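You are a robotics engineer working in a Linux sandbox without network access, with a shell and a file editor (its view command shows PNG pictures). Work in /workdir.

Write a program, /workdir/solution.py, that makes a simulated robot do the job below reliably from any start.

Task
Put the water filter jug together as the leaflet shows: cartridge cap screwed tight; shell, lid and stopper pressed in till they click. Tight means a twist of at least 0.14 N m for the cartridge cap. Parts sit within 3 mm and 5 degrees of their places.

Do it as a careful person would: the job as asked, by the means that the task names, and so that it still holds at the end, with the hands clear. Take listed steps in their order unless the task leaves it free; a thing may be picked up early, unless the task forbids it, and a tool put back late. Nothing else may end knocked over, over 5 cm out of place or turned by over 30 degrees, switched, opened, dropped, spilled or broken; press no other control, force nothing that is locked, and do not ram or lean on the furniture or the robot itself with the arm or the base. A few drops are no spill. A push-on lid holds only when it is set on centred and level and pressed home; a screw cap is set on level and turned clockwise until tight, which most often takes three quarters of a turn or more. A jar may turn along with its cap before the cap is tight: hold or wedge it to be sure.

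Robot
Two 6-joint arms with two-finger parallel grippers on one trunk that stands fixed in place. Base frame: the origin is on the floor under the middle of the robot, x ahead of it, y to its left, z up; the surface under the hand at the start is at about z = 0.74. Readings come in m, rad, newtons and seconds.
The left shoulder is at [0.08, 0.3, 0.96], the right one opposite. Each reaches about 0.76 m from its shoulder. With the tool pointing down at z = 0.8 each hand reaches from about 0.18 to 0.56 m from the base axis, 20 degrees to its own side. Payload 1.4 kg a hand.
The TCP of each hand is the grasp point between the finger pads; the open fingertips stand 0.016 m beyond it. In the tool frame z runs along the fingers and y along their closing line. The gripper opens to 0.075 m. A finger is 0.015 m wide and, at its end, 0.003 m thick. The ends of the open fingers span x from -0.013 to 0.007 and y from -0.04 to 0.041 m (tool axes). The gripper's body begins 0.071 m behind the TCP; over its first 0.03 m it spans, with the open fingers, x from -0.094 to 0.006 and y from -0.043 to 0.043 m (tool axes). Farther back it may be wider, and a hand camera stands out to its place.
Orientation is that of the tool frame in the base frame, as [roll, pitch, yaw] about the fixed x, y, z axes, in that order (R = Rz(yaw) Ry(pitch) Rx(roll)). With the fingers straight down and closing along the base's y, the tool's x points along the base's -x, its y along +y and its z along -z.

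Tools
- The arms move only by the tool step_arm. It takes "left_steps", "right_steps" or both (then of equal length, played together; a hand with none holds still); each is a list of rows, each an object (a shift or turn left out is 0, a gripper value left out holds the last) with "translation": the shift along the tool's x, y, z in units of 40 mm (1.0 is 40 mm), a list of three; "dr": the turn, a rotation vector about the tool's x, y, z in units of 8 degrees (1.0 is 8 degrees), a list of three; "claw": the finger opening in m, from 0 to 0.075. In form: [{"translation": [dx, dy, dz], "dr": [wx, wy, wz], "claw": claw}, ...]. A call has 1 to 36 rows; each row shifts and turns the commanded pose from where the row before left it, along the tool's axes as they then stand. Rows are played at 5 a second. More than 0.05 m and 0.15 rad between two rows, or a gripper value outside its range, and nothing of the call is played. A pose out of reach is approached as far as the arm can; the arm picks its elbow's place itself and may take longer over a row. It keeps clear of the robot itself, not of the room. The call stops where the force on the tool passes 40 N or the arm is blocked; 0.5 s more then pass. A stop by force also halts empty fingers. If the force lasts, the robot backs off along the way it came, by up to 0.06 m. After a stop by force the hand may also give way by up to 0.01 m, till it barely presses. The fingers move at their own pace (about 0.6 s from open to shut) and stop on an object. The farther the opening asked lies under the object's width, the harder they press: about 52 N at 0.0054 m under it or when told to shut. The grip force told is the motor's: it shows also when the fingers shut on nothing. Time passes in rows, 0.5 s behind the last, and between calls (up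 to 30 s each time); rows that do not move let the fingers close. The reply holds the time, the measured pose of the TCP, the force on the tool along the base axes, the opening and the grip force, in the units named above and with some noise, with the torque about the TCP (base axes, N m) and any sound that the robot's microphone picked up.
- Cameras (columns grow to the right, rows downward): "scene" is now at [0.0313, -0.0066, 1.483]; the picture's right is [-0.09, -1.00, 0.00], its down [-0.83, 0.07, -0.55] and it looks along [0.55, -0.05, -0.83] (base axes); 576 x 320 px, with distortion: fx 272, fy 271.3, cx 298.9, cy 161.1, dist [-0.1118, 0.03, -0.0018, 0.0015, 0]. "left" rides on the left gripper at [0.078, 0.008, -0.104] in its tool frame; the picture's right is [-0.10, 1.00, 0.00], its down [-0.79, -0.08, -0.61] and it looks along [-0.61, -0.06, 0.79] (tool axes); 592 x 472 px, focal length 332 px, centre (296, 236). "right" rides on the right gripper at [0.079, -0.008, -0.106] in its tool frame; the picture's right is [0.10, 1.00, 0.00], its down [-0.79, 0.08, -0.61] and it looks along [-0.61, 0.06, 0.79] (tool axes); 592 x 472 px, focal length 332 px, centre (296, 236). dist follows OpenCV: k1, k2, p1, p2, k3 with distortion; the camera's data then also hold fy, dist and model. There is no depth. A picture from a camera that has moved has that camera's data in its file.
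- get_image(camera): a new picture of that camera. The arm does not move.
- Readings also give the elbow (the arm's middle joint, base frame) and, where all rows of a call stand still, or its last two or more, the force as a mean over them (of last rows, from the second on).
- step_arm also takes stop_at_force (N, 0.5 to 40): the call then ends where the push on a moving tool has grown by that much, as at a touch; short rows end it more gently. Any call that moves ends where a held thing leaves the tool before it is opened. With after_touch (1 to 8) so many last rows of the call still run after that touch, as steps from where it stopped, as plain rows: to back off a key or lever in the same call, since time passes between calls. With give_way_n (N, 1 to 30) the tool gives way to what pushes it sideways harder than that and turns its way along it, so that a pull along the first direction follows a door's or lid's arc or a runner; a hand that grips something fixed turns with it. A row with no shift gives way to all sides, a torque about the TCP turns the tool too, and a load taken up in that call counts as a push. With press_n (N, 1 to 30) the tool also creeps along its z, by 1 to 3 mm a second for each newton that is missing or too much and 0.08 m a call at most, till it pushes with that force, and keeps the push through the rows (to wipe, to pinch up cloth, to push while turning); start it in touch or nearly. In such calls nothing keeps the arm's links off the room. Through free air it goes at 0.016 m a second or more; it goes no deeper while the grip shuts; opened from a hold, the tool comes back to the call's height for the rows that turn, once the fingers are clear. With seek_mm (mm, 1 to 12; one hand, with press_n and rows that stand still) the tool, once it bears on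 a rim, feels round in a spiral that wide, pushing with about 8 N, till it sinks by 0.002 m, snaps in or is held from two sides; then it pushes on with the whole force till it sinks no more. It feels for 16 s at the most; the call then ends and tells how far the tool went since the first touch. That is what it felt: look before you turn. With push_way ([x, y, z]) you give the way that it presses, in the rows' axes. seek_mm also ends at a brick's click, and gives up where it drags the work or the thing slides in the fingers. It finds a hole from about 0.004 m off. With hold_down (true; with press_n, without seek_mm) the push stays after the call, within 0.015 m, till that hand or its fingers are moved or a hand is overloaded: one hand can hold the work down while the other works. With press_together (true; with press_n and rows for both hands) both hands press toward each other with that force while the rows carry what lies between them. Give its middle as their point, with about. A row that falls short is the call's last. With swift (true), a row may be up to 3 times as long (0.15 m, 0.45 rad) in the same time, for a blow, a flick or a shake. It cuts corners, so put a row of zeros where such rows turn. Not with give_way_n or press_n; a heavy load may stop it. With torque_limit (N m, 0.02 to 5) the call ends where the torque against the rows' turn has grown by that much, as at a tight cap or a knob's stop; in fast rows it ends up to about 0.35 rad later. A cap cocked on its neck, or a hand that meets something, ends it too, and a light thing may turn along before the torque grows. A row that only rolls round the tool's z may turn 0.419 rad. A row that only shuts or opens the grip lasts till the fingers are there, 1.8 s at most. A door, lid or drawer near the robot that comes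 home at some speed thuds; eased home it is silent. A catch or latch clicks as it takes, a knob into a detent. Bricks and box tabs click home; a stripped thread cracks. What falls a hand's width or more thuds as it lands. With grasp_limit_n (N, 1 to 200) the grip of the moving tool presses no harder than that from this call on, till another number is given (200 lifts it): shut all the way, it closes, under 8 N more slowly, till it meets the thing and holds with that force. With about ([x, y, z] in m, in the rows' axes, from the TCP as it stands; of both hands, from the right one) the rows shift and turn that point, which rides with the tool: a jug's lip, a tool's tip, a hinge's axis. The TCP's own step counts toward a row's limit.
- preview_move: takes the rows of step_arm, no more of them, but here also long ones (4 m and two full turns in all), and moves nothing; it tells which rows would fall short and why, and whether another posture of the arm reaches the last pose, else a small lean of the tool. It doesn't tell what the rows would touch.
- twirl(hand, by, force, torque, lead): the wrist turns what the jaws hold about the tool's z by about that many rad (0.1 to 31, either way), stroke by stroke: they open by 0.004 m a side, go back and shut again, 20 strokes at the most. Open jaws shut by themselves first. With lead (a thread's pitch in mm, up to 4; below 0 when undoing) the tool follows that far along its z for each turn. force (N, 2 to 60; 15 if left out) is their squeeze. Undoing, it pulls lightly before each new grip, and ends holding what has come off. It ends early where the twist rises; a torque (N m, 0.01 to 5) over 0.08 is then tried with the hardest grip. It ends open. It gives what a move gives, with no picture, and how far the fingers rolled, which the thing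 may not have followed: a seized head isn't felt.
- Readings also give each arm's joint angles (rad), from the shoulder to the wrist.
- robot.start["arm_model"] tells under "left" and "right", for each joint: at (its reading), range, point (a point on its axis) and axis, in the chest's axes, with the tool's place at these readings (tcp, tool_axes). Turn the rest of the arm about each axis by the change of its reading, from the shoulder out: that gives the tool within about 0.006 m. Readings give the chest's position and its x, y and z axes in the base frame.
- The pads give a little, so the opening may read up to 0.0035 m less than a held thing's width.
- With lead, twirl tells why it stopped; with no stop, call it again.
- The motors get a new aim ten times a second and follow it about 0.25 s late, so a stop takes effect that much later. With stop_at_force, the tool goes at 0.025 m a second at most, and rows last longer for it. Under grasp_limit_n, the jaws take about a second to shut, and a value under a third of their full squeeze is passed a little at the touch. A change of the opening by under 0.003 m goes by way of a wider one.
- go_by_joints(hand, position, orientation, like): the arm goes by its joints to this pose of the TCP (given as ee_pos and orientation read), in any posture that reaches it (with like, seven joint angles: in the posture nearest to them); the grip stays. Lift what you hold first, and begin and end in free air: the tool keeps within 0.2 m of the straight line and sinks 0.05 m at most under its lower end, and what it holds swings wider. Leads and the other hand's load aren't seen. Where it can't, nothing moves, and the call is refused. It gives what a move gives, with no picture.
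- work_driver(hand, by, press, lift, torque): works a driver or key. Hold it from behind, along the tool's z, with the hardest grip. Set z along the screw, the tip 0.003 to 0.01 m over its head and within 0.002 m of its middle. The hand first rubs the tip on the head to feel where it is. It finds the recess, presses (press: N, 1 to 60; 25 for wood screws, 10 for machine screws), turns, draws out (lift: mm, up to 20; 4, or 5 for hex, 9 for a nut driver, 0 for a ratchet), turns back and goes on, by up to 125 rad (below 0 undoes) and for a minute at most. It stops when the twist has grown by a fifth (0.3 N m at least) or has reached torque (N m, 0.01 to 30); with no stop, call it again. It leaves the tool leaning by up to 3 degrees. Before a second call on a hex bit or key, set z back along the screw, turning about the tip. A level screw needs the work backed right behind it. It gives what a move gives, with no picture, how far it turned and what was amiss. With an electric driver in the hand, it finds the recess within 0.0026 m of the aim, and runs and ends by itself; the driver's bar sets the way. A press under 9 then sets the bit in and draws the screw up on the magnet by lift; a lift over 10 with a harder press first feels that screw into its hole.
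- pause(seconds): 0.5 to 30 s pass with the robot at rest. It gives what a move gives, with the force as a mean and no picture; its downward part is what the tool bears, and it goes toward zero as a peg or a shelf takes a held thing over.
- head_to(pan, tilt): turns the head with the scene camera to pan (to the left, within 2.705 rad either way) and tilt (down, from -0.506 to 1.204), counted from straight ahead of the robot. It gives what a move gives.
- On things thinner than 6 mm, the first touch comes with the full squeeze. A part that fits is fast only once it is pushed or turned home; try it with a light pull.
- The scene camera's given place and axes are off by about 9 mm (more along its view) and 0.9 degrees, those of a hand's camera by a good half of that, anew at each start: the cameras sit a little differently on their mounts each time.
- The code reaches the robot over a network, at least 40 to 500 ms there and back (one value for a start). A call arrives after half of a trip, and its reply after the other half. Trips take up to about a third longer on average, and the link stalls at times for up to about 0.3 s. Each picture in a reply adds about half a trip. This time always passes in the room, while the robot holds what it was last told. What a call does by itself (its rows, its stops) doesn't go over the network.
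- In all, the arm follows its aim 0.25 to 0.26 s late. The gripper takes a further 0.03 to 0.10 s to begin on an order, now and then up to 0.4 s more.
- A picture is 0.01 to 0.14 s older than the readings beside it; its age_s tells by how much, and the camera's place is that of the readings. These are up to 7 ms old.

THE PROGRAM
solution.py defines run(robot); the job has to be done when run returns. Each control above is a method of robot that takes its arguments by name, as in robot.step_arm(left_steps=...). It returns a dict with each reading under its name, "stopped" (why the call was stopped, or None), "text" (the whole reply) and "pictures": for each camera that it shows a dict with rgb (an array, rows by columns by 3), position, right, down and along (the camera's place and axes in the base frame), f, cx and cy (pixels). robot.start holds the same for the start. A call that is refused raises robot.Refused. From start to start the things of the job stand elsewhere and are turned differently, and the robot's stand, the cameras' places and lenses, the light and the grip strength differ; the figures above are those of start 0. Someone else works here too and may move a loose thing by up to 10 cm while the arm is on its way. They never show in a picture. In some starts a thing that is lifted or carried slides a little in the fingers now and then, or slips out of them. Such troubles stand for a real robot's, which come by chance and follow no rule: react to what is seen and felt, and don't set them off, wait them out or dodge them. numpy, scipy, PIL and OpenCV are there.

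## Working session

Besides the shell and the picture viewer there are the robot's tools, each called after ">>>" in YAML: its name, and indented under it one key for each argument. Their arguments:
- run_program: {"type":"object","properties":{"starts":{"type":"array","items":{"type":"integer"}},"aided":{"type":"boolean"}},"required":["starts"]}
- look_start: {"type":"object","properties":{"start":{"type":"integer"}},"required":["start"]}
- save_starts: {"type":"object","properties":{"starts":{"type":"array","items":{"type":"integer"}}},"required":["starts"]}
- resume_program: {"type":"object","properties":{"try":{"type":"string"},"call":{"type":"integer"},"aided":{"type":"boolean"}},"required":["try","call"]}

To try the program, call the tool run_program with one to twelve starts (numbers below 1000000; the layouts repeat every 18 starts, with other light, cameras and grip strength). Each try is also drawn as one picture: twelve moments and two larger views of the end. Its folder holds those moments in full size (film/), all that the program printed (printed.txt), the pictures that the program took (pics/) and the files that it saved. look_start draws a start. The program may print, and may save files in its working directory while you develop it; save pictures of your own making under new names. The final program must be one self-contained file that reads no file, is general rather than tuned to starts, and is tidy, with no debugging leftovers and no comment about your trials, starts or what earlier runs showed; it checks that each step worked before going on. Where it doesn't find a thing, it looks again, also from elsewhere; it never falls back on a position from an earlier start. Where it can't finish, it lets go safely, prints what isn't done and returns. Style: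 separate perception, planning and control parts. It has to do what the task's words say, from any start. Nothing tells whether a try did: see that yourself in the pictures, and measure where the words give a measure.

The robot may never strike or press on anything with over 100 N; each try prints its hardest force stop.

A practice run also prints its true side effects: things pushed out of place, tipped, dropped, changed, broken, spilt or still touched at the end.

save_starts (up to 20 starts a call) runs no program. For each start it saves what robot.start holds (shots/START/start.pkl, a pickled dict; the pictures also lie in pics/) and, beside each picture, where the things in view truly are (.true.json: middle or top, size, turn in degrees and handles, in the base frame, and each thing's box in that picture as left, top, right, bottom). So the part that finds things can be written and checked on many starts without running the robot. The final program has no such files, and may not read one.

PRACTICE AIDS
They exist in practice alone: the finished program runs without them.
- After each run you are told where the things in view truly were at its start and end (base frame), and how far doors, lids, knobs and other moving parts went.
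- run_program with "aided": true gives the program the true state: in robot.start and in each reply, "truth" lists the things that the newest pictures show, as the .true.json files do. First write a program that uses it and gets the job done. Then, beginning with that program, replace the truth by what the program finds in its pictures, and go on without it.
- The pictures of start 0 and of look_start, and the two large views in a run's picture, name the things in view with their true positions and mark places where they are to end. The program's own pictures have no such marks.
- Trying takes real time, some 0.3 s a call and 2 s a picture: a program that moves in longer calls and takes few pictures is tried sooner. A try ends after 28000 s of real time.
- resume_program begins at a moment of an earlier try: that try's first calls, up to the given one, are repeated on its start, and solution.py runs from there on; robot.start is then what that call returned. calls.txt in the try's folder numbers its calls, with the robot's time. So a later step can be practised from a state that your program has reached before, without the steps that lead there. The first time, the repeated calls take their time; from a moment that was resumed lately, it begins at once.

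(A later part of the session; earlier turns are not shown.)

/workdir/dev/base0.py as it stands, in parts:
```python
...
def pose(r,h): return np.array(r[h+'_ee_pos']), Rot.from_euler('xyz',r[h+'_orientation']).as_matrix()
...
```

View /workdir/tmp/a.png

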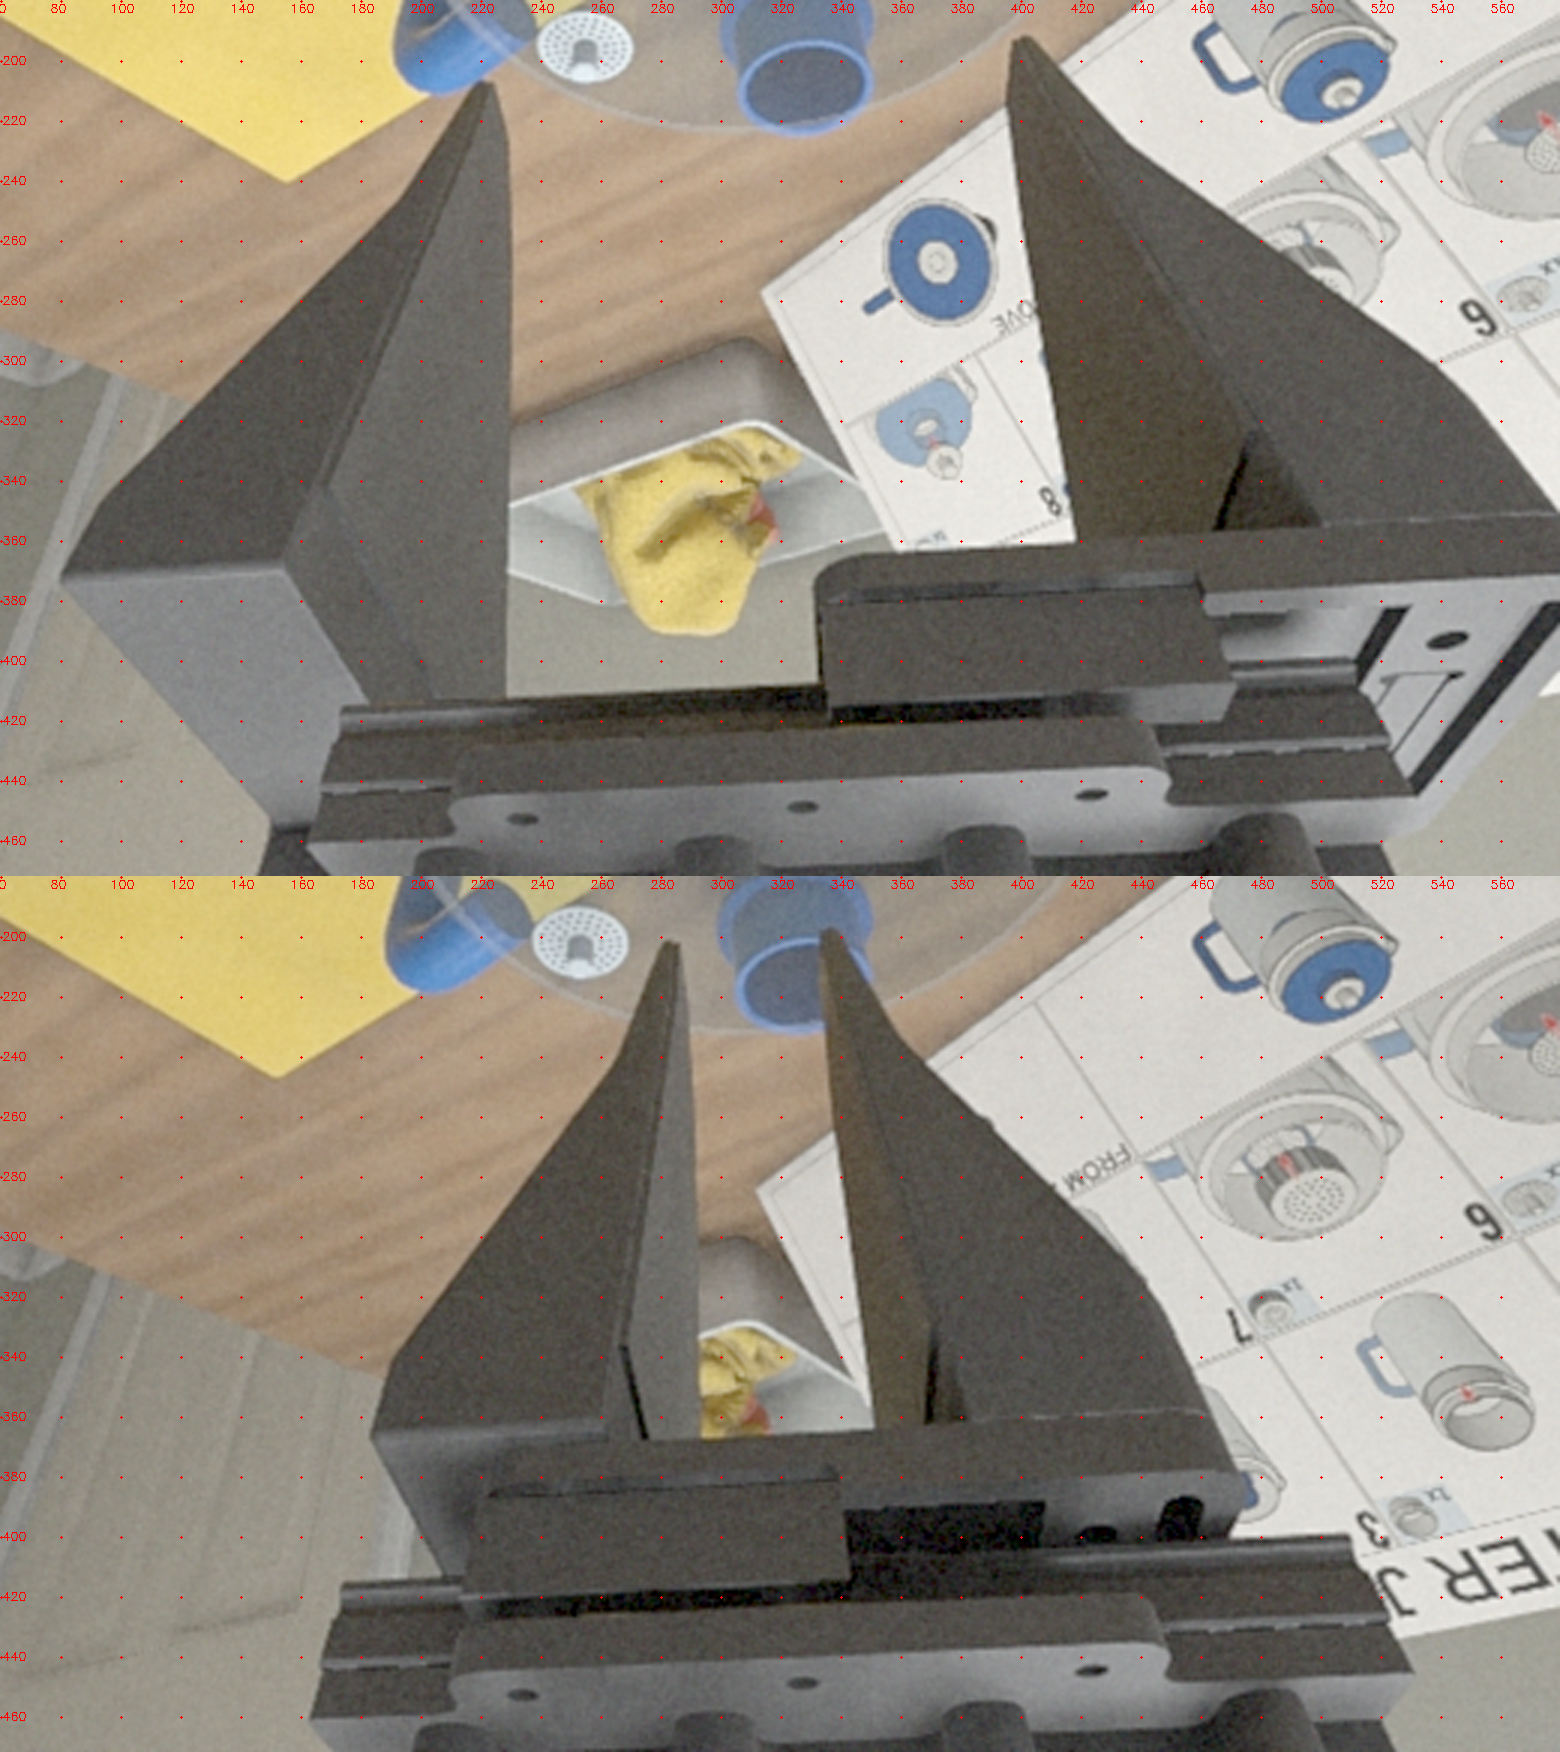

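```bash
cd /workdir && cat > tmp/t.py <<'E'
exec(open('dev/base0.py').read())
from scipy.optimize import least_squares
np.set_printoptions(precision=4,suppress=True,linewidth=150)
M={}
for h in SIDE:
  P=[];Q=[]
  for s in (0,18,36):
    for n,hh,c,r in pickle.load(open(f'runs/004_start{s}/shots.pkl','rb')):
        if hh!=h: continue
        p,R=pose(r,h);P.append(R.T@(c['position']-p));Q.append(R.T@np.c_[c['right'],c['down'],c['along']])
  M[h]=(np.mean(P,0),Rot.from_matrix(Q).mean().as_matrix());print(h,np.mean(P,0),np.std(P,0),Rot.from_matrix(Q).mean().as_rotvec(),c['f'],c['cx'],c['cy'])
t,R=M['left']
V={'tip outer':[(219.5,207),(281,201.5),(403,192),(338,197)],'tip inner':[(223.5,207.5),(286,202),(397.5,192.5),(333.5,197.5)],'back':[(229,228),(289,224),(395,215),(334,221)],'knee':[(197,249),(266,244),(435,228),(361,237)],'sh':[(95,346),(190,342),(545,308),(442,316)],'base':[(80,373),(184,366),(578,350),(463,357)],'innerfront':[(169,342),(268,336),(474,329),(371,335)]}
for k,v in V.items():
  o=[]
  for sg,uv in ((-1,v[:2]),(1,v[2:])):
    def f(x):
        X=np.array([[x[0],sg*(x[1]+w/2),x[2]] for w in (.075,.0199)]);C=(X-t)@R
        return (331.6*C[:,:2]/C[:,2:]+[295.5,235.5]-uv).ravel()
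    o.append(least_squares(f,[0,0,0]).x*1000)
  print(k,o[0].round(1),o[1].round(1))
E
python3 tmp/t.py
```

```text
left [ 0.0789  0.0071 -0.1052] [0.0009 0.0002 0.001 ] [-0.4966 -0.5479  1.6019] 331.6 296.0 236.0
right [ 0.0796 -0.0077 -0.106 ] [0.0002 0.0002 0.0002] [-0.5336 -0.4842  1.4155] 331.6 296.0 236.0
tip outer [ 2.4 -3.1 19.1] [ 3.1  8.  17.7]
tip inner [ 3.2 -5.4 17.1] [ 2.   6.2 19.4]
back [-8.  -5.5 16.6] [-9.8  6.1 18.8]
knee [-1.5  2.5 -4.9] [-0.  14.2 -5.9]
sh [  2.3  20.  -50.2] [  1.3  30.4 -45.9]
base [  4.3  18.7 -59.2] [  0.2  31.5 -58.1]
innerfront [  3.5  -2.1 -50.9] [ -0.2  10.2 -49.9]
```

```bash
cd /workdir && mkdir -p src && cat > src/00_geometry.py <<'E'
import numpy as np
import cv2
from scipy.spatial.transform import Rotation

# ======================================================================================
# Geometry
# ======================================================================================

UP = np.array([0.0, 0.0, 1.0])
DEG = np.pi / 180
MM = 0.001


def unit(v):
    v = np.asarray(v, float)
    return v / np.maximum(np.linalg.norm(v, axis=-1, keepdims=True), 1e-12)


def norm(v):
    return float(np.linalg.norm(v))


def flat(v):
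    """The horizontal part of a vector."""
    return np.array([v[0], v[1], 0.0])


def heading(angle):
    return np.array([np.cos(angle), np.sin(angle), 0.0])


def bearing(v):
    return float(np.arctan2(v[1], v[0]))


def wrap(angle):
    return (angle + np.pi) % (2 * np.pi) - np.pi


def angle_between(a, b):
    return float(np.arccos(np.clip(unit(a) @ unit(b), -1, 1)))


def rot(vector):
    return cv2.Rodrigues(np.array(vector, float))[0]


def rotvec(matrix):
    return Rotation.from_matrix(matrix).as_rotvec()


def rot_x(a):
    return rot([a, 0, 0])


def rot_y(a):
    return rot([0, a, 0])


def rot_z(a):
    return rot([0, 0, a])


def swing(a, b):
    """The shortest rotation that takes direction a to direction b."""
    axis = np.cross(a, b)
    if norm(axis) < 1e-9:
        axis = across(a)[0]
    return rot(unit(axis) * angle_between(a, b))


def across(axis, toward=(1.0, 0.13, 0.07)):
    """Two unit vectors square to an axis, the first as near to `toward` as can be."""
    first = unit(np.asarray(toward) - axis * (axis @ toward) + 1e-9)
    return first, np.cross(axis, first)


class Pose:
    """A rigid frame: rotation R and origin p."""

    def __init__(self, R=np.eye(3), p=(0, 0, 0)):
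        self.R, self.p = np.array(R, float), np.array(p, float)

    def __matmul__(self, other):
        return Pose(self.R @ other.R, self.R @ other.p + self.p)

    def apply(self, points):
        return np.asarray(points) @ self.R.T + self.p

    def inverse(self):
        return Pose(self.R.T, -self.R.T @ self.p)

    def shifted(self, by):
        return Pose(self.R, self.p + by)

    def turned(self, R, about):
        return Pose(R @ self.R, about + R @ (self.p - about))

    def toward(self, other, share):
        turn = rot(rotvec(other.R @ self.R.T) * share)
        return Pose(turn @ self.R, self.p + share * (other.p - self.p))

    def gap(self, other):
        """Distance and angle to another frame."""
        return norm(other.p - self.p), norm(rotvec(self.R.T @ other.R))


E
cat > dev/shapes0.py <<'E'
class Shape:
    """A body of revolution. The profile lists (radius, height) in mm: out along the underside,
    up the outer wall and back in over the top. A third entry of 0 marks a corner that shows no line."""

    def __init__(self, name, colour, profile):
        self.name, self.colour = name, colour
        self.corners = np.array([c[:2] for c in profile], float) * MM
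        self.sharp = np.array([c[0] > 0 and c[2:] != (0,) for c in profile])
        self.ends = np.roll(self.corners, -1, axis=0)
        self.normals = unit((self.ends - self.corners)[:, ::-1] * [1, -1])
        self.radius, self.height = self.corners.max(axis=0)


class Body:
    """A shape at a place: the middle of its underside and the direction of its axis."""

    def __init__(self, shape, foot, axis=UP):
        self.shape, self.foot, self.axis = shape, np.array(foot, float), unit(axis)

    def at(self, height):
        return self.foot + height * self.axis

    @property
    def centre(self):
        return self.at(self.shape.height / 2)

    @property
    def top(self):
        return self.at(self.shape.height)

    @property
    def tilt(self):
        return angle_between(self.axis, UP)

    def moved(self, pose):
        return Body(self.shape, pose.apply(self.foot), pose.R @ self.axis)

    def shifted(self, by):
        return Body(self.shape, self.foot + by, self.axis)

    def cast(self, eye, rays):
        """Where rays from the eye first meet the body: multiples of each ray, and the normals there."""
        start = eye - self.foot
        z0, dz = start @ self.axis, (rays @ self.axis)[:, None]
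        side0, side = start - z0 * self.axis, rays - dz * self.axis
        a, b, c = (side ** 2).sum(1)[:, None], (side @ side0)[:, None], side0 @ side0
        (r1, h1), (r2, h2) = self.shape.corners.T, self.shape.ends.T
        level = np.abs(h2 - h1) < 1e-6
        slope = (r2 - r1) / np.where(level, 1, h2 - h1)
        r0, dr = r1 + slope * (z0 - h1), slope * dz
        with np.errstate(all="ignore"):
            t = (h1 - z0) / dz
            r = np.sqrt(a * t * t + 2 * b * t + c)
            hits = np.where(level & (t > 0) & ((r - r1) * (r - r2) <= 0), t, np.inf)
            qa, qb, qc = a - dr * dr, b - r0 * dr, c - r0 * r0
            root = np.sqrt(qb * qb - qa * qc)
            for t in ((-qb - root) / qa, (-qb + root) / qa):
                h = z0 + t * dz
                met = ~level & (t > 0) & ((h - h1) * (h - h2) <= 0)
                hits = np.minimum(hits, np.where(met, t, np.inf))
        face, t = hits.argmin(1), hits.min(1)
        outward = unit(side0 + np.where(np.isfinite(t), t, 0)[:, None] * side)
        normal = self.shape.normals[face]
        return t, normal[:, :1] * outward + normal[:, 1:] * self.axis

    def lines(self, eye, spacing):
        """Points along the rims and the flanks seen from the eye, with tangents and outward directions."""
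        shape = self.shape
        e1, e2 = across(self.axis, eye - self.foot)
        eye_r, eye_z = (eye - self.foot) @ e1, (eye - self.foot) @ self.axis
        rows = []
        for i, ((r, z), (r2, z2), (nr, nz)) in enumerate(zip(shape.corners, shape.ends, shape.normals)):
            if shape.sharp[i]:
                phi = np.linspace(-np.pi, np.pi, max(10, int(2 * np.pi * r / spacing)), endpoint=False)
                out = unit(shape.normals[i] + shape.normals[i - 1])
                rows.append(np.c_[phi, np.tile([r, z, *out, 0], (len(phi), 1))])
            count = int(np.hypot(r2 - r, z2 - z) / spacing + 0.3)
            cosine = (nr * r - nz * (eye_z - z)) / (nr * eye_r) if nr > 0.5 else 1
            if count and abs(cosine) < 1:
                s = (np.arange(count) + 0.5) / count
                for phi in (np.arccos(cosine), -np.arccos(cosine)):
                    rows.append(np.c_[np.full(count, phi), r + s * (r2 - r), z + s * (z2 - z),
                                      np.tile([nr, nz, 1], (count, 1))])
        phi, r, z, nr, nz, flank = np.vstack(rows).T[:, :, None]
        radial = np.cos(phi) * e1 + np.sin(phi) * e2
        tangent = np.where(flank > 0, nr * self.axis - nz * radial, np.cos(phi) * e2 - np.sin(phi) * e1)
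        return self.foot + r * radial + z * self.axis, tangent, nr * radial + nz * self.axis
E
cat > dev/vis0.py <<'E'
PAINT = {"white": (200, 202, 200), "blue": (55, 105, 185), "black": (40, 40, 42), "glass": (130, 125, 125)}
GROUND = (125, 95, 60)
FINGER = np.array([(2.6,0.4,16),(2.7,2.5,16),(-0.8,8.4,-7),(1.8,25.2,-50),(2.2,25.1,-61),(2,4,-61),(-62,4,-58),(-9,0.3,15.5)])*MM


def sample(image, xy):
    """Bilinear look-up of an image at pixel positions of shape (n, m, 2)."""
    xy = xy.astype(np.float32)
    return cv2.remap(image, xy[..., 0], xy[..., 1], cv2.INTER_LINEAR, borderMode=cv2.BORDER_REPLICATE)


class View:
    def __init__(self, picture, camera=None):
        self.camera = camera or Pose(np.c_[picture["right"], picture["down"], picture["along"]], picture["position"])
        self.f = float(picture["f"])
        self.middle = np.array([picture["cx"], picture["cy"]]) - 0.5
        self.rgb = np.asarray(picture["rgb"], np.float32)
        self.smooth = cv2.GaussianBlur(self.rgb, (0, 0), 0.6)
        self.gx = cv2.Scharr(self.smooth, -1, 1, 0) / 32
        self.gy = cv2.Scharr(self.smooth, -1, 0, 1) / 32
        self.free = np.zeros(self.rgb.shape[:2], np.uint8)
        self.free[3:-3, 3:-3] = 1

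    def project(self, points):
        local = (np.asarray(points) - self.camera.p) @ self.camera.R
        return self.middle + self.f * local[..., :2] / np.maximum(local[..., 2:], 0.005)

    def rays(self, pixels):
        xy = (np.asarray(pixels, float) - self.middle) / self.f
        return np.concatenate([xy, np.ones_like(xy[..., :1])], -1) @ self.camera.R.T

    def shows(self, pixels):
        x, y = np.rint(pixels).astype(int).T
        return self.free[np.clip(y, 0, len(self.free) - 1), np.clip(x, 0, self.free.shape[1] - 1)] > 0

    def cover(self, points, margin):
        polygon = [np.rint(self.project(points)).astype(np.int32)]
        cv2.fillPoly(self.free, polygon, 0)
        cv2.polylines(self.free, polygon, True, 0, 2 * margin + 1)

    def normals(self, points, tangents):
        along = unit(self.project(points + 1e-4 * tangents) - self.project(points))
        return along[:, ::-1] * [1, -1]

    def slopes(self, points, normals):
        """How far each point's image moves along its normal, per metre that the point moves."""
        local = (points - self.camera.p) @ self.camera.R
        depth = local[:, 2:]
        return (self.f / depth * np.c_[normals, -(normals * local[:, :2] / depth).sum(1)]) @ self.camera.R.T

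    def paint(self, pixels, bodies):
        """The colours that the bodies should have at these pixels, and whether any lies there."""
        rays = self.rays(pixels)
        depth, colour = np.full(len(rays), np.inf), np.tile(np.array(GROUND, float), (len(rays), 1))
        for body in bodies:
            t, normal = body.cast(self.camera.p, rays)
            nearer = t < depth
            depth[nearer] = t[nearer]
            colour[nearer] = (0.6 + 0.4 * normal[nearer, 2:]) * PAINT[body.shape.colour]
        return colour, np.isfinite(depth)

    def edges(self, pixels, normals, contrast, reach):
        """For each outline point: how far along its normal the best fitting edge lies, and how clear it is."""
        steps = np.arange(-2 * reach - 1, 2 * reach + 1.01, 0.5)
        xy = pixels[:, None] + steps[:, None] * normals[:, None]
        gx, gy = sample(self.gx, xy), sample(self.gy, xy)
        nx, ny = normals.T[:, :, None, None]
        crossing = gx * nx + gy * ny
        size = np.linalg.norm(crossing, axis=2)
        level = 1.2 + 0.02 * sample(self.smooth, xy).mean(axis=(1, 2))[:, None]
        clear = np.maximum(size - 1.5 * np.linalg.norm(gx * ny - gy * nx, axis=2), 0) / level
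        clear = clear ** 2 / (1 + clear ** 2) * (0.8 + 0.2 * np.tanh(clear / 6))
        clear *= (crossing * contrast[:, None]).sum(2) >= -0.1 * size
        before, here, after = size[:, :-2], size[:, 1:-1], size[:, 2:]
        clear = clear[:, 1:-1] * ((here >= before) & (here > after))
        offset = steps[1:-1] + 0.25 * np.clip((after - before) / np.maximum(2 * here - before - after, 1e-6), -1, 1)
        pick = np.arange(len(pixels)), (clear * np.exp(-0.5 * (offset / reach) ** 2)).argmax(1)
        return offset[pick], clear[pick]


def outline(view, bodies, others=(), pitch=3.0):
    """The visible edge points of bodies, their tangents, and the colour step expected across each."""
    eye = view.camera.p
    parts = [b.lines(eye, pitch * norm(b.centre - eye) / view.f) for b in bodies]
    points, tangents, outward = (np.vstack(p) for p in zip(*parts))
    seen = view.shows(view.project(points))
    solid = [b for b in (*bodies, *others) if b.shape.colour != "glass"]
    for body in solid:
        seen[seen] = body.cast(eye, points[seen] + 0.15 * MM * outward[seen] - eye)[0] > 1
    points, tangents = points[seen], tangents[seen]
    pixels, normals = view.project(points), view.normals(points, tangents)
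    colour, covered = view.paint(np.vstack([pixels - 0.5 * normals, pixels + 0.5 * normals]), solid)
    step = colour[len(pixels):] - colour[:len(pixels)]
    contrast = unit(step) * (np.linalg.norm(step, axis=1, keepdims=True) > 18)
    return points, tangents, contrast


def refine(view, bodies, others=(), reaches=(4, 3, 2, 1.5, 1, 1), axis_sd=0.5, place_sd=0.05, pitch=3.0):
    """Moves bodies as one until their outline lies on the picture's edges. Gives the move and the match."""
    pivot, total, match = bodies[0].centre, np.zeros(6), 0.0
    stiffness = np.diag(np.r_[np.ones(3) / np.square(place_sd), np.full(3, axis_sd ** -2)])
    move = Pose()
    for reach in reaches:
        points, tangents, contrast = outline(view, [b.moved(move) for b in bodies], others, pitch)
        if len(points) < 12:
            return move, 0.0
        normals = view.normals(points, tangents)
        offset, clear = view.edges(view.project(points), normals, contrast, reach)
        slope = view.slopes(points, normals)
        jacobian = np.c_[slope, np.cross(points - move.apply(pivot), slope)]
        step = np.zeros(6)
        for _ in range(4):
            weight = clear / (1 + ((offset - jacobian @ step) / (0.5 * reach)) ** 2) ** 1.5 * pitch / 12
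            weighted = jacobian.T * weight
            step = np.linalg.solve(weighted @ jacobian + stiffness, weighted @ offset - stiffness @ total)
        total += step
        move = Pose().turned(rot(total[3:]), pivot).shifted(total[:3])
        match = float(np.mean(clear * np.exp(-0.5 * ((offset - jacobian @ step) / 0.8) ** 2)))
    return move, match


def slide(view, bodies, others, window, count=3):
    """Image shifts, within a window, at which the outline of the bodies best meets edges."""
    points, tangents, contrast = outline(view, bodies, others, 5.0)
    if len(points) < 12:
        return []
    keep = slice(None, None, 1 + len(points) // 200)
    pixels, normals, contrast = view.project(points[keep]), view.normals(points[keep], tangents[keep]), contrast[keep]
    if not hasattr(view, "coarse"):
        small = cv2.pyrDown(view.rgb)
        level = 1.5 + 0.03 * cv2.blur(small.mean(2), (7, 7))[..., None]
        free = view.free[::2, ::2, None]
        view.coarse = [np.pad(free * cv2.Scharr(small, -1, *d) / 32 / level, ((80, 80), (80, 80), (0, 0))) for d in ((1, 0), (0, 1))]
    w = min(int(window / 2), 78)
    score = np.zeros((2 * w + 1, 2 * w + 1), np.float32)
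    for (x, y), (nx, ny), step in zip(np.rint(pixels / 2).astype(int) + 80, normals.astype(np.float32), contrast.astype(np.float32)):
        gx, gy = (g[y - w:y + w + 1, x - w:x + w + 1] for g in view.coarse)
        crossing, along = gx * nx + gy * ny, gx * ny - gy * nx
        size = np.einsum("ijk,ijk->ij", crossing, crossing)
        score += (crossing @ step >= 0) * size / (1 + size + 6 * np.einsum("ijk,ijk->ij", along, along))
    ys, xs = np.nonzero(score >= cv2.dilate(score, np.ones((5, 5))))
    order = np.argsort(-score[ys, xs])[:count]
    return [(score[ys[i], xs[i]] / len(pixels), 2.0 * np.array([xs[i] - w, ys[i] - w])) for i in order]


def search(view, body, others=(), window=50):
    eye = view.camera.p; cands=[]
    for scale in (0.92, 0.96, 1.0, 1.04, 1.08):
        b = body.shifted((body.centre - eye) * (scale - 1))
        for s, d in slide(view, [b], others, window):
            ray = view.rays(view.project(b.centre) + d)
            cands.append((s, b.moved(Pose().turned(swing(b.centre - eye, ray), eye))))
    best=(0,None)
    for s,b in sorted(cands,key=lambda c:-c[0])[:5]:
        m,q=refine(view,[b],others,axis_sd=0.1)
        if q>best[0]: best=(q,b.moved(m))
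    return best

def draw(view,bodies,others=(),z=4,pad=15,size=None):
    pts,tan,con=outline(view,bodies,others); uv=view.project(pts); n=view.normals(pts,tan)
    off,cl=view.edges(uv,n,con,1.0)
    c=(uv.min(0)+uv.max(0))/2; w=(uv.max(0)-uv.min(0)).max()+2*pad
    size=size or int(w*z); z=size/w
    M=np.array([[-z,0,size/2+z*c[0]],[0,-z,size/2+z*c[1]]])
    im=cv2.warpAffine((255*(view.rgb[:,:,::-1]/255)**.75).astype(np.uint8),M,(size,size),flags=cv2.INTER_CUBIC)
    for p,o,k in zip(uv@M[:,:2].T+M[:,2],off,cl):
        cv2.circle(im,tuple(np.rint(p*16).astype(int)),20,(0,200,0) if k>.4 and abs(o)<1 else (0,0,255),-1,cv2.LINE_AA,4)
    return im
def grid(ims,c): 
    ims=ims+[ims[0]*0]*(-len(ims)%c); return np.vstack([np.hstack(ims[i:i+c]) for i in range(0,len(ims),c)])
E
cat > tmp/t.py <<'E'
import pickle,time
for f in ('src/00_geometry.py','dev/shapes0.py','dev/vis0.py'): exec(open(f).read())
np.set_printoptions(precision=1,suppress=True,linewidth=150)
PROF={
'tank':('white',[(27,0),(54,0),(58,49),(67,49),(67,52),(59,52),(60,72),(57,72),(52,3,0),(27,3)],[.462,.239,.756]),
'lid':('blue',[(18,0),(55,0),(55,8),(60,8),(60,10),(21,16),(21,28),(18,28)],[.499,.416,.756]),
'stopper':('white',[(0,0),(17,0),(17,10),(22,10),(22,13),(9,13),(9,29),(0,29)],[.297,.349,.74]),
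'screen':('white',[(0,0),(21,0),(21,2),(6,2),(6,20),(0,20)],[.58,-.069,.74]),
'cap':('white',[(0,0),(29.5,0),(29.5,26),(0,26)],[.363,-.081,.756]),
'shell':('blue',[(0,0),(25,0),(25.5,38),(31,38),(31,42),(25.5,42),(25.5,75),(23,75),(23,3),(0,3)],[.598,.028,.74]),
'block':('black',[(0,0),(21,0),(21,62),(0,62)],[.373,-.276,.74]),
'jug':('glass',[(0,0),(55,0),(64.5,170),(61.5,170),(52,4,0),(0,4)],[.442,.09,.756]),
}
ims=[];res=[]
for s in (0,18,36):
  for i,(n,h,c,r) in enumerate(pickle.load(open(f'runs/004_start{s}/shots.pkl','rb'))[:23]):
    v=View(c);T=Pose(Rotation.from_euler('xyz',r[h+'_orientation']).as_matrix(),r[h+'_ee_pos'])
    for sg in (-1,1): v.cover(T.apply((FINGER+[0,r[h+'_grip_width']/2,0])*[1,sg,1]),10)
    v.free[360:]=0
    col,pr,p=PROF[n];b=Body(Shape(n,col,pr),p);t=time.time()
    q,f=search(v,b)
    if f is None: continue
    res.append((s,i,n,f.foot,f.axis,q))
    if s==0:
        print(s,i,n,round(q,2),(f.centre-b.centre)*1000,np.degrees(f.axis[:2]),round(time.time()-t,2))
        ims.append(draw(v,[f],size=300))
cv2.imwrite('tmp/a.png',grid(ims,6));pickle.dump(res,open('tmp/fit0.pkl','wb'))
E
python3 tmp/t.py
```

```text
0 0 block 0.76 [ 1.7  1.5 -6.4] [-3.  -1.2] 0.09
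0 1 block 0.73 [5.  2.2 0.1] [-0.8 -2.1] 0.08
0 2 cap 0.82 [-6.5  5.8 -5.1] [ 1.1 -1.6] 0.08
0 3 cap 0.73 [-2.6  7.9 -3.7] [-0.6 -2.7] 0.09
0 4 cap 0.64 [-0.   9.4  0.9] [-0.4 -3.5] 0.08
0 5 screen 0.59 [-0.2  2.7  2.2] [-1.2 -3. ] 0.08
0 6 screen 0.37 [10.5  7.9 -0.7] [-3.6 -4.5] 0.08
0 7 shell 0.63 [1.6 9.4 4.4] [-0.4 -3.4] 0.13
0 8 shell 0.62 [-0.1 10.2  3.7] [ 0.1 -3. ] 0.14
0 9 jug 0.51 [-18.7  -7.   25.6] [-1.  -1.4] 0.1
0 10 jug 0.31 [-1.  11.   7.1] [ 0.7 -3.3] 0.1
0 11 stopper 0.83 [  3.    3.1 -16.9] [-1.3 -2.5] 0.1
0 12 stopper 0.78 [ 14.3   4.8 -10.4] [-2.2  0.3] 0.1
0 13 stopper 0.78 [15.8  5.3 -7.5] [-1.9  0.3] 0.11
0 14 lid 0.46 [10.5  7.   3. ] [-2.4 -0.5] 0.13
0 15 lid 0.51 [14.6  7.8 -5.2] [-1.   0.2] 0.15
0 16 lid 0.61 [13.4  6.1 -8.8] [-2.6  0.4] 0.14
0 17 tank 0.78 [ 15.   -2.7 -16.2] [-0.3  0.9] 0.15
0 18 tank 0.5 [17.7 -4.2 -6.9] [0.3 0.4] 0.2
0 19 tank 0.4 [25.7 -3.5  3.1] [-1.1  0.8] 0.17
0 20 tank 0.43 [19.5 -3.9  6.1] [-0.2  0.7] 0.15
0 21 jug 0.44 [-3.5 13.1 23.6] [-1.4  0.6] 0.09
0 22 jug 0.36 [16.7 -5.6 -5.4] [-2.2  1.8] 0.1
```

View /workdir/tmp/a.png

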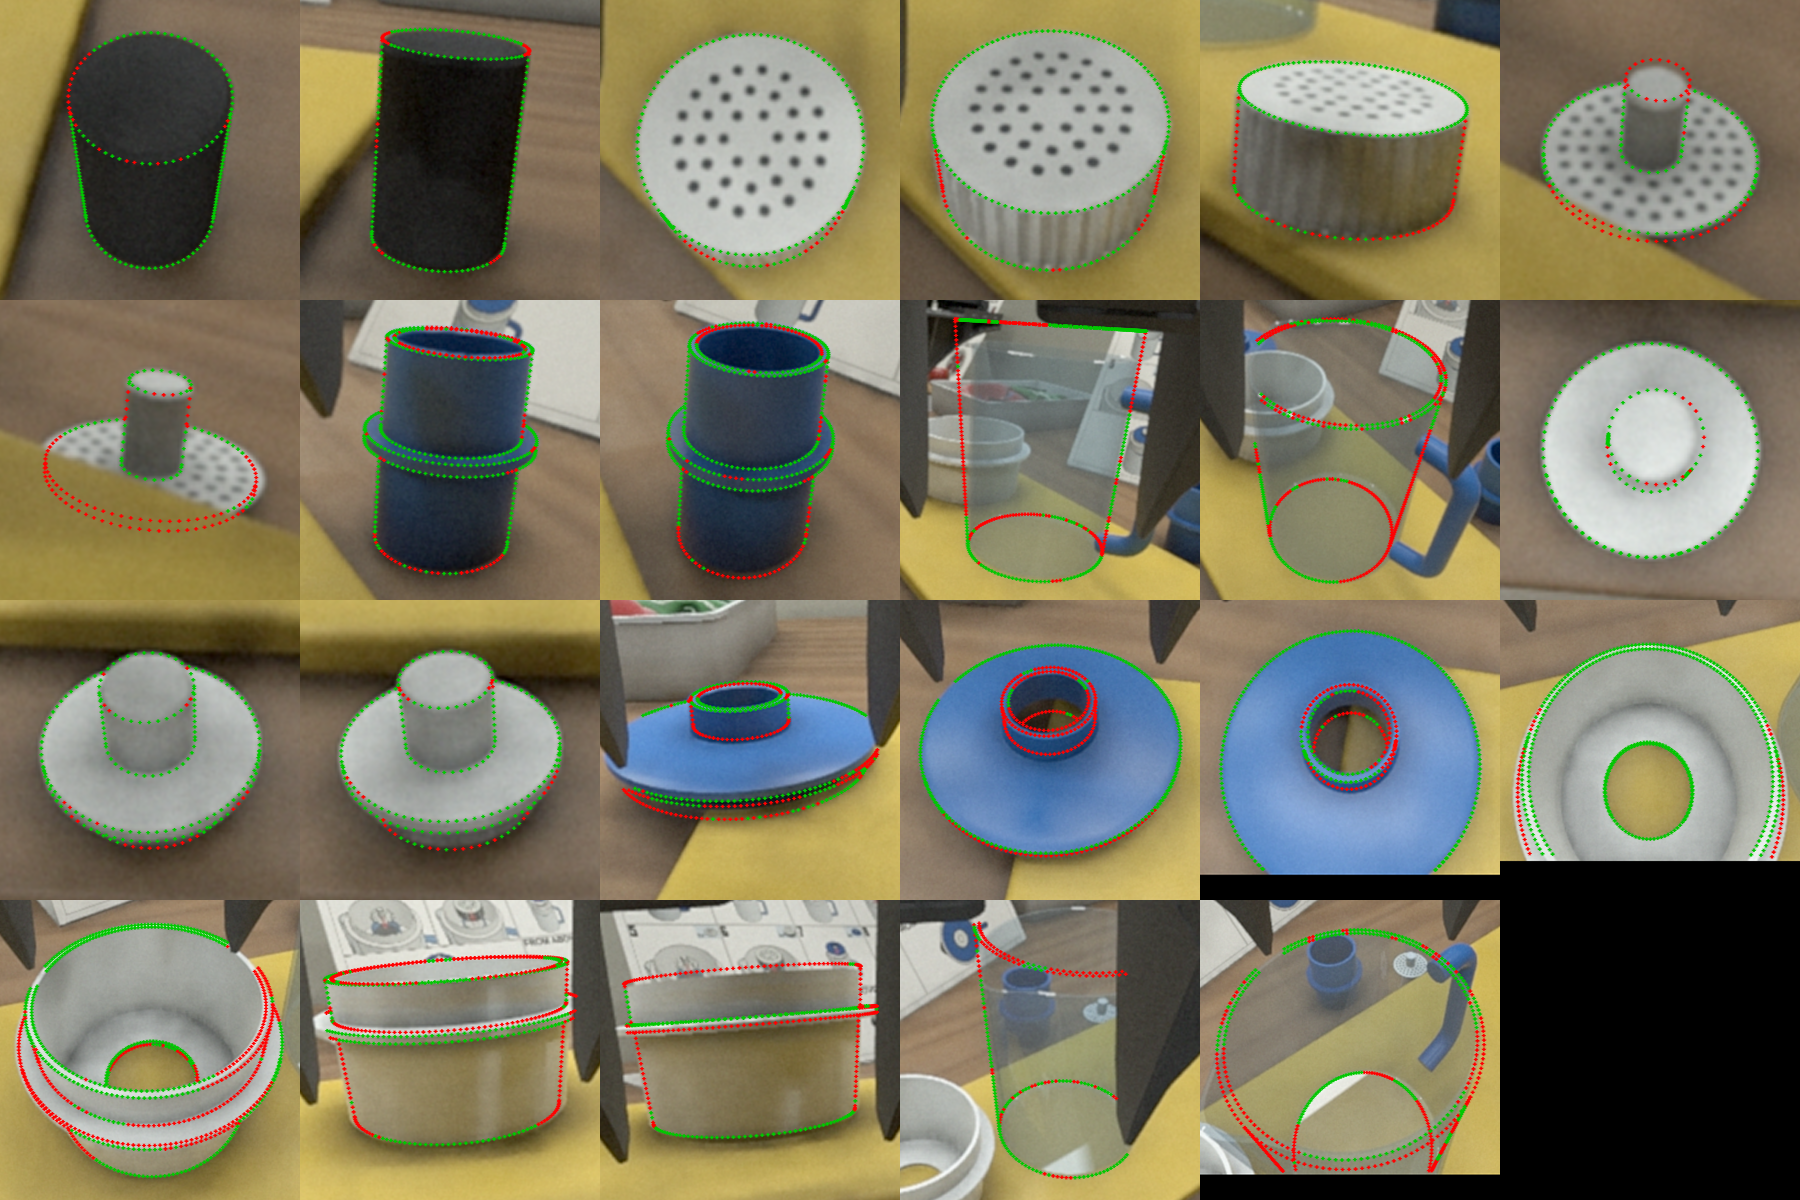

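```bash
cd /workdir && cat > tmp/prof.py <<'E'
import pickle,time,sys
for f in ('src/00_geometry.py','dev/shapes0.py','dev/vis0.py'): exec(open(f).read())
np.set_printoptions(precision=1,suppress=True,linewidth=150)
P={
'tank':('white',lambda h,b,m,z1,z2,t,i,fl:[(h,0),(b,0),(m,z1),(67,z1),(67,z2),(m+(t-m)*(z2-z1)/(72-z1),z2),(t,72),(i,72),(b-3,fl,0),(h,fl)],[27,53,57,49,52,59,56,3]),
'lid':('blue',lambda p,z1,z2,z3,c,i,zm,zi:[(i,zi),(p-2,zi,0),(p-2,0),(p,0),(p,z1),(60,z1),(60,z2),(42,zm,0),(c,z3),(c,28),(i,28)],[55,9,11,17,21,18,14.5,12]),
'stopper':('white',lambda p,z1,z2,k,z3,k2,z4,r2:[(0,0),(p,0),(p,z1),(22,z1),(r2,z2),(k,z3),(k,27,0),(k2,z4),(0,z4)],[17,10,13,9,13,8.5,28.5,21.8]),
'screen':('white',lambda z1,k,k2,z4:[(0,0),(21,0),(21,z1),(k,z1),(k,18,0),(k2,z4),(0,z4)],[2,5.8,5.3,19.5]),
'cap':('white',lambda b,t:[(0,0),(b,0),(t,26),(0,26)],[29.5,29.3]),
'shell':('blue',lambda b,m,z1,z2,t,i,b0,zb:[(0,0),(b0,0),(b,zb,0),(m,z1),(31,z1),(31,z2),(t,z2),(t,75),(i,75),(i,3),(0,3)],[25,25.5,38,42,25.5,22.5,24,4]),
'block':('black',lambda k,z:[(0,z),(k,z),(21,2,0),(21,60,0),(k,62-z),(0,62-z)],[20.5,.4]),
'jug':('glass',lambda b,t,i,fl:[(0,0),(b,0),(t,170),(i,170),(b-3,fl),(0,fl)],[56,64.5,61.5,4]),
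}
res=pickle.load(open('tmp/fit0.pkl','rb'));SH={s:pickle.load(open(f'runs/004_start{s}/shots.pkl','rb')) for s in (0,18,36)}
ims=[]
for name,(col,fn,x) in P.items():
    x=np.array(x,float);V=[]
    for s,i,n,foot,axis,q in res:
        if n!=name or i in(6,) or (s==36 and n=='block'): continue
        _,h,c,r=SH[s][i];v=View(c);T=Pose(Rotation.from_euler('xyz',r[h+'_orientation']).as_matrix(),r[h+'_ee_pos'])
        for sg in (-1,1): v.cover(T.apply((FINGER+[0,r[h+'_grip_width']/2,0])*[1,sg,1]),14)
        v.free[360:]=0;V.append([v,foot,axis,i])
    def ev(x,upd=False):
        sh=Shape(name,col,fn(*x));tot=0
        for w in V:
            b=Body(sh,w[1],w[2]);m,q=refine(w[0],[b],reaches=(1.5,1),axis_sd=.05);tot+=q
            if upd:
                b=b.moved(m);q2,b2=search(w[0],b,window=20)
                if q2>q:b=b2
                w[1],w[2]=b.foot,b.axis
        return tot/len(V)
    for steps in ((-3,-2,-1,1,2,3),(-2,-1,-.5,.5,1,2),(-1,-.5,.5,1),(-.5,-.25,.25,.5),(-.25,.25)):
        ev(x,True);best=ev(x)
        for k in range(len(x)):
            c=[(ev(x+d*np.eye(len(x))[k]),d) for d in steps];q,d=max(c)
            if q>best+.0005: best=q;x[k]+=d
    print(name,round(best,3),[tuple(round(float(a),2) for a in c) for c in fn(*x)],flush=True)
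    if name in('tank','lid','jug','shell'):
        for w in V[:4][-4:]: ims.append(draw(w[0],[Body(Shape(name,col,fn(*x)),w[1],w[2])],size=400))
cv2.imwrite('tmp/a.png',grid(ims,4))
E
time python3 tmp/prof.py
```

```text
tank 0.643 [(27.0, 0.0), (53.75, 0.0), (57.25, 49.0), (67.0, 49.0), (67.0, 52.75), (57.41, 52.75), (58.25, 72.0), (55.5, 72.0), (50.75, -1.0, 0.0), (27.0, -1.0)]
lid 0.766 [(18.5, 17.0), (50.0, 17.0, 0.0), (50.0, 0.0), (52.0, 0.0), (52.0, 10.75), (60.0, 10.75), (60.0, 11.0), (42.0, 16.5, 0.0), (22.0, 13.5), (22.0, 28.0), (18.5, 28.0)]
stopper 0.86 [(0.0, 0.0), (13.5, 0.0), (13.5, 12.25), (22.0, 12.25), (21.8, 12.5), (8.75, 12.5), (8.75, 27.0, 0.0), (8.75, 28.0), (0.0, 28.0)]
screen 0.817 [(0.0, 0.0), (21.0, 0.0), (21.0, 0.25), (5.8, 0.25), (5.8, 18.0, 0.0), (2.8, 18.75), (0.0, 18.75)]
cap 0.734 [(0.0, 0.0), (26.5, 0.0), (29.3, 26.0), (0.0, 26.0)]
shell 0.811 [(0.0, 0.0), (23.5, 0.0), (25.0, 1.0, 0.0), (26.0, 38.0), (31.0, 38.0), (31.0, 42.0), (25.0, 42.0), (25.0, 75.0), (26.5, 75.0), (26.5, 3.0), (0.0, 3.0)]
block 0.809 [(0.0, -0.1), (19.5, -0.1), (21.0, 2.0, 0.0), (21.0, 60.0, 0.0), (19.5, 62.1), (0.0, 62.1)]
jug 0.455 [(0.0, 0.0), (59.5, 0.0), (61.5, 170.0), (61.5, 170.0), (56.5, 3.25), (0.0, 3.25)]
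real	1m10.548s
user	1m10.368s
sys	0m0.330s
```

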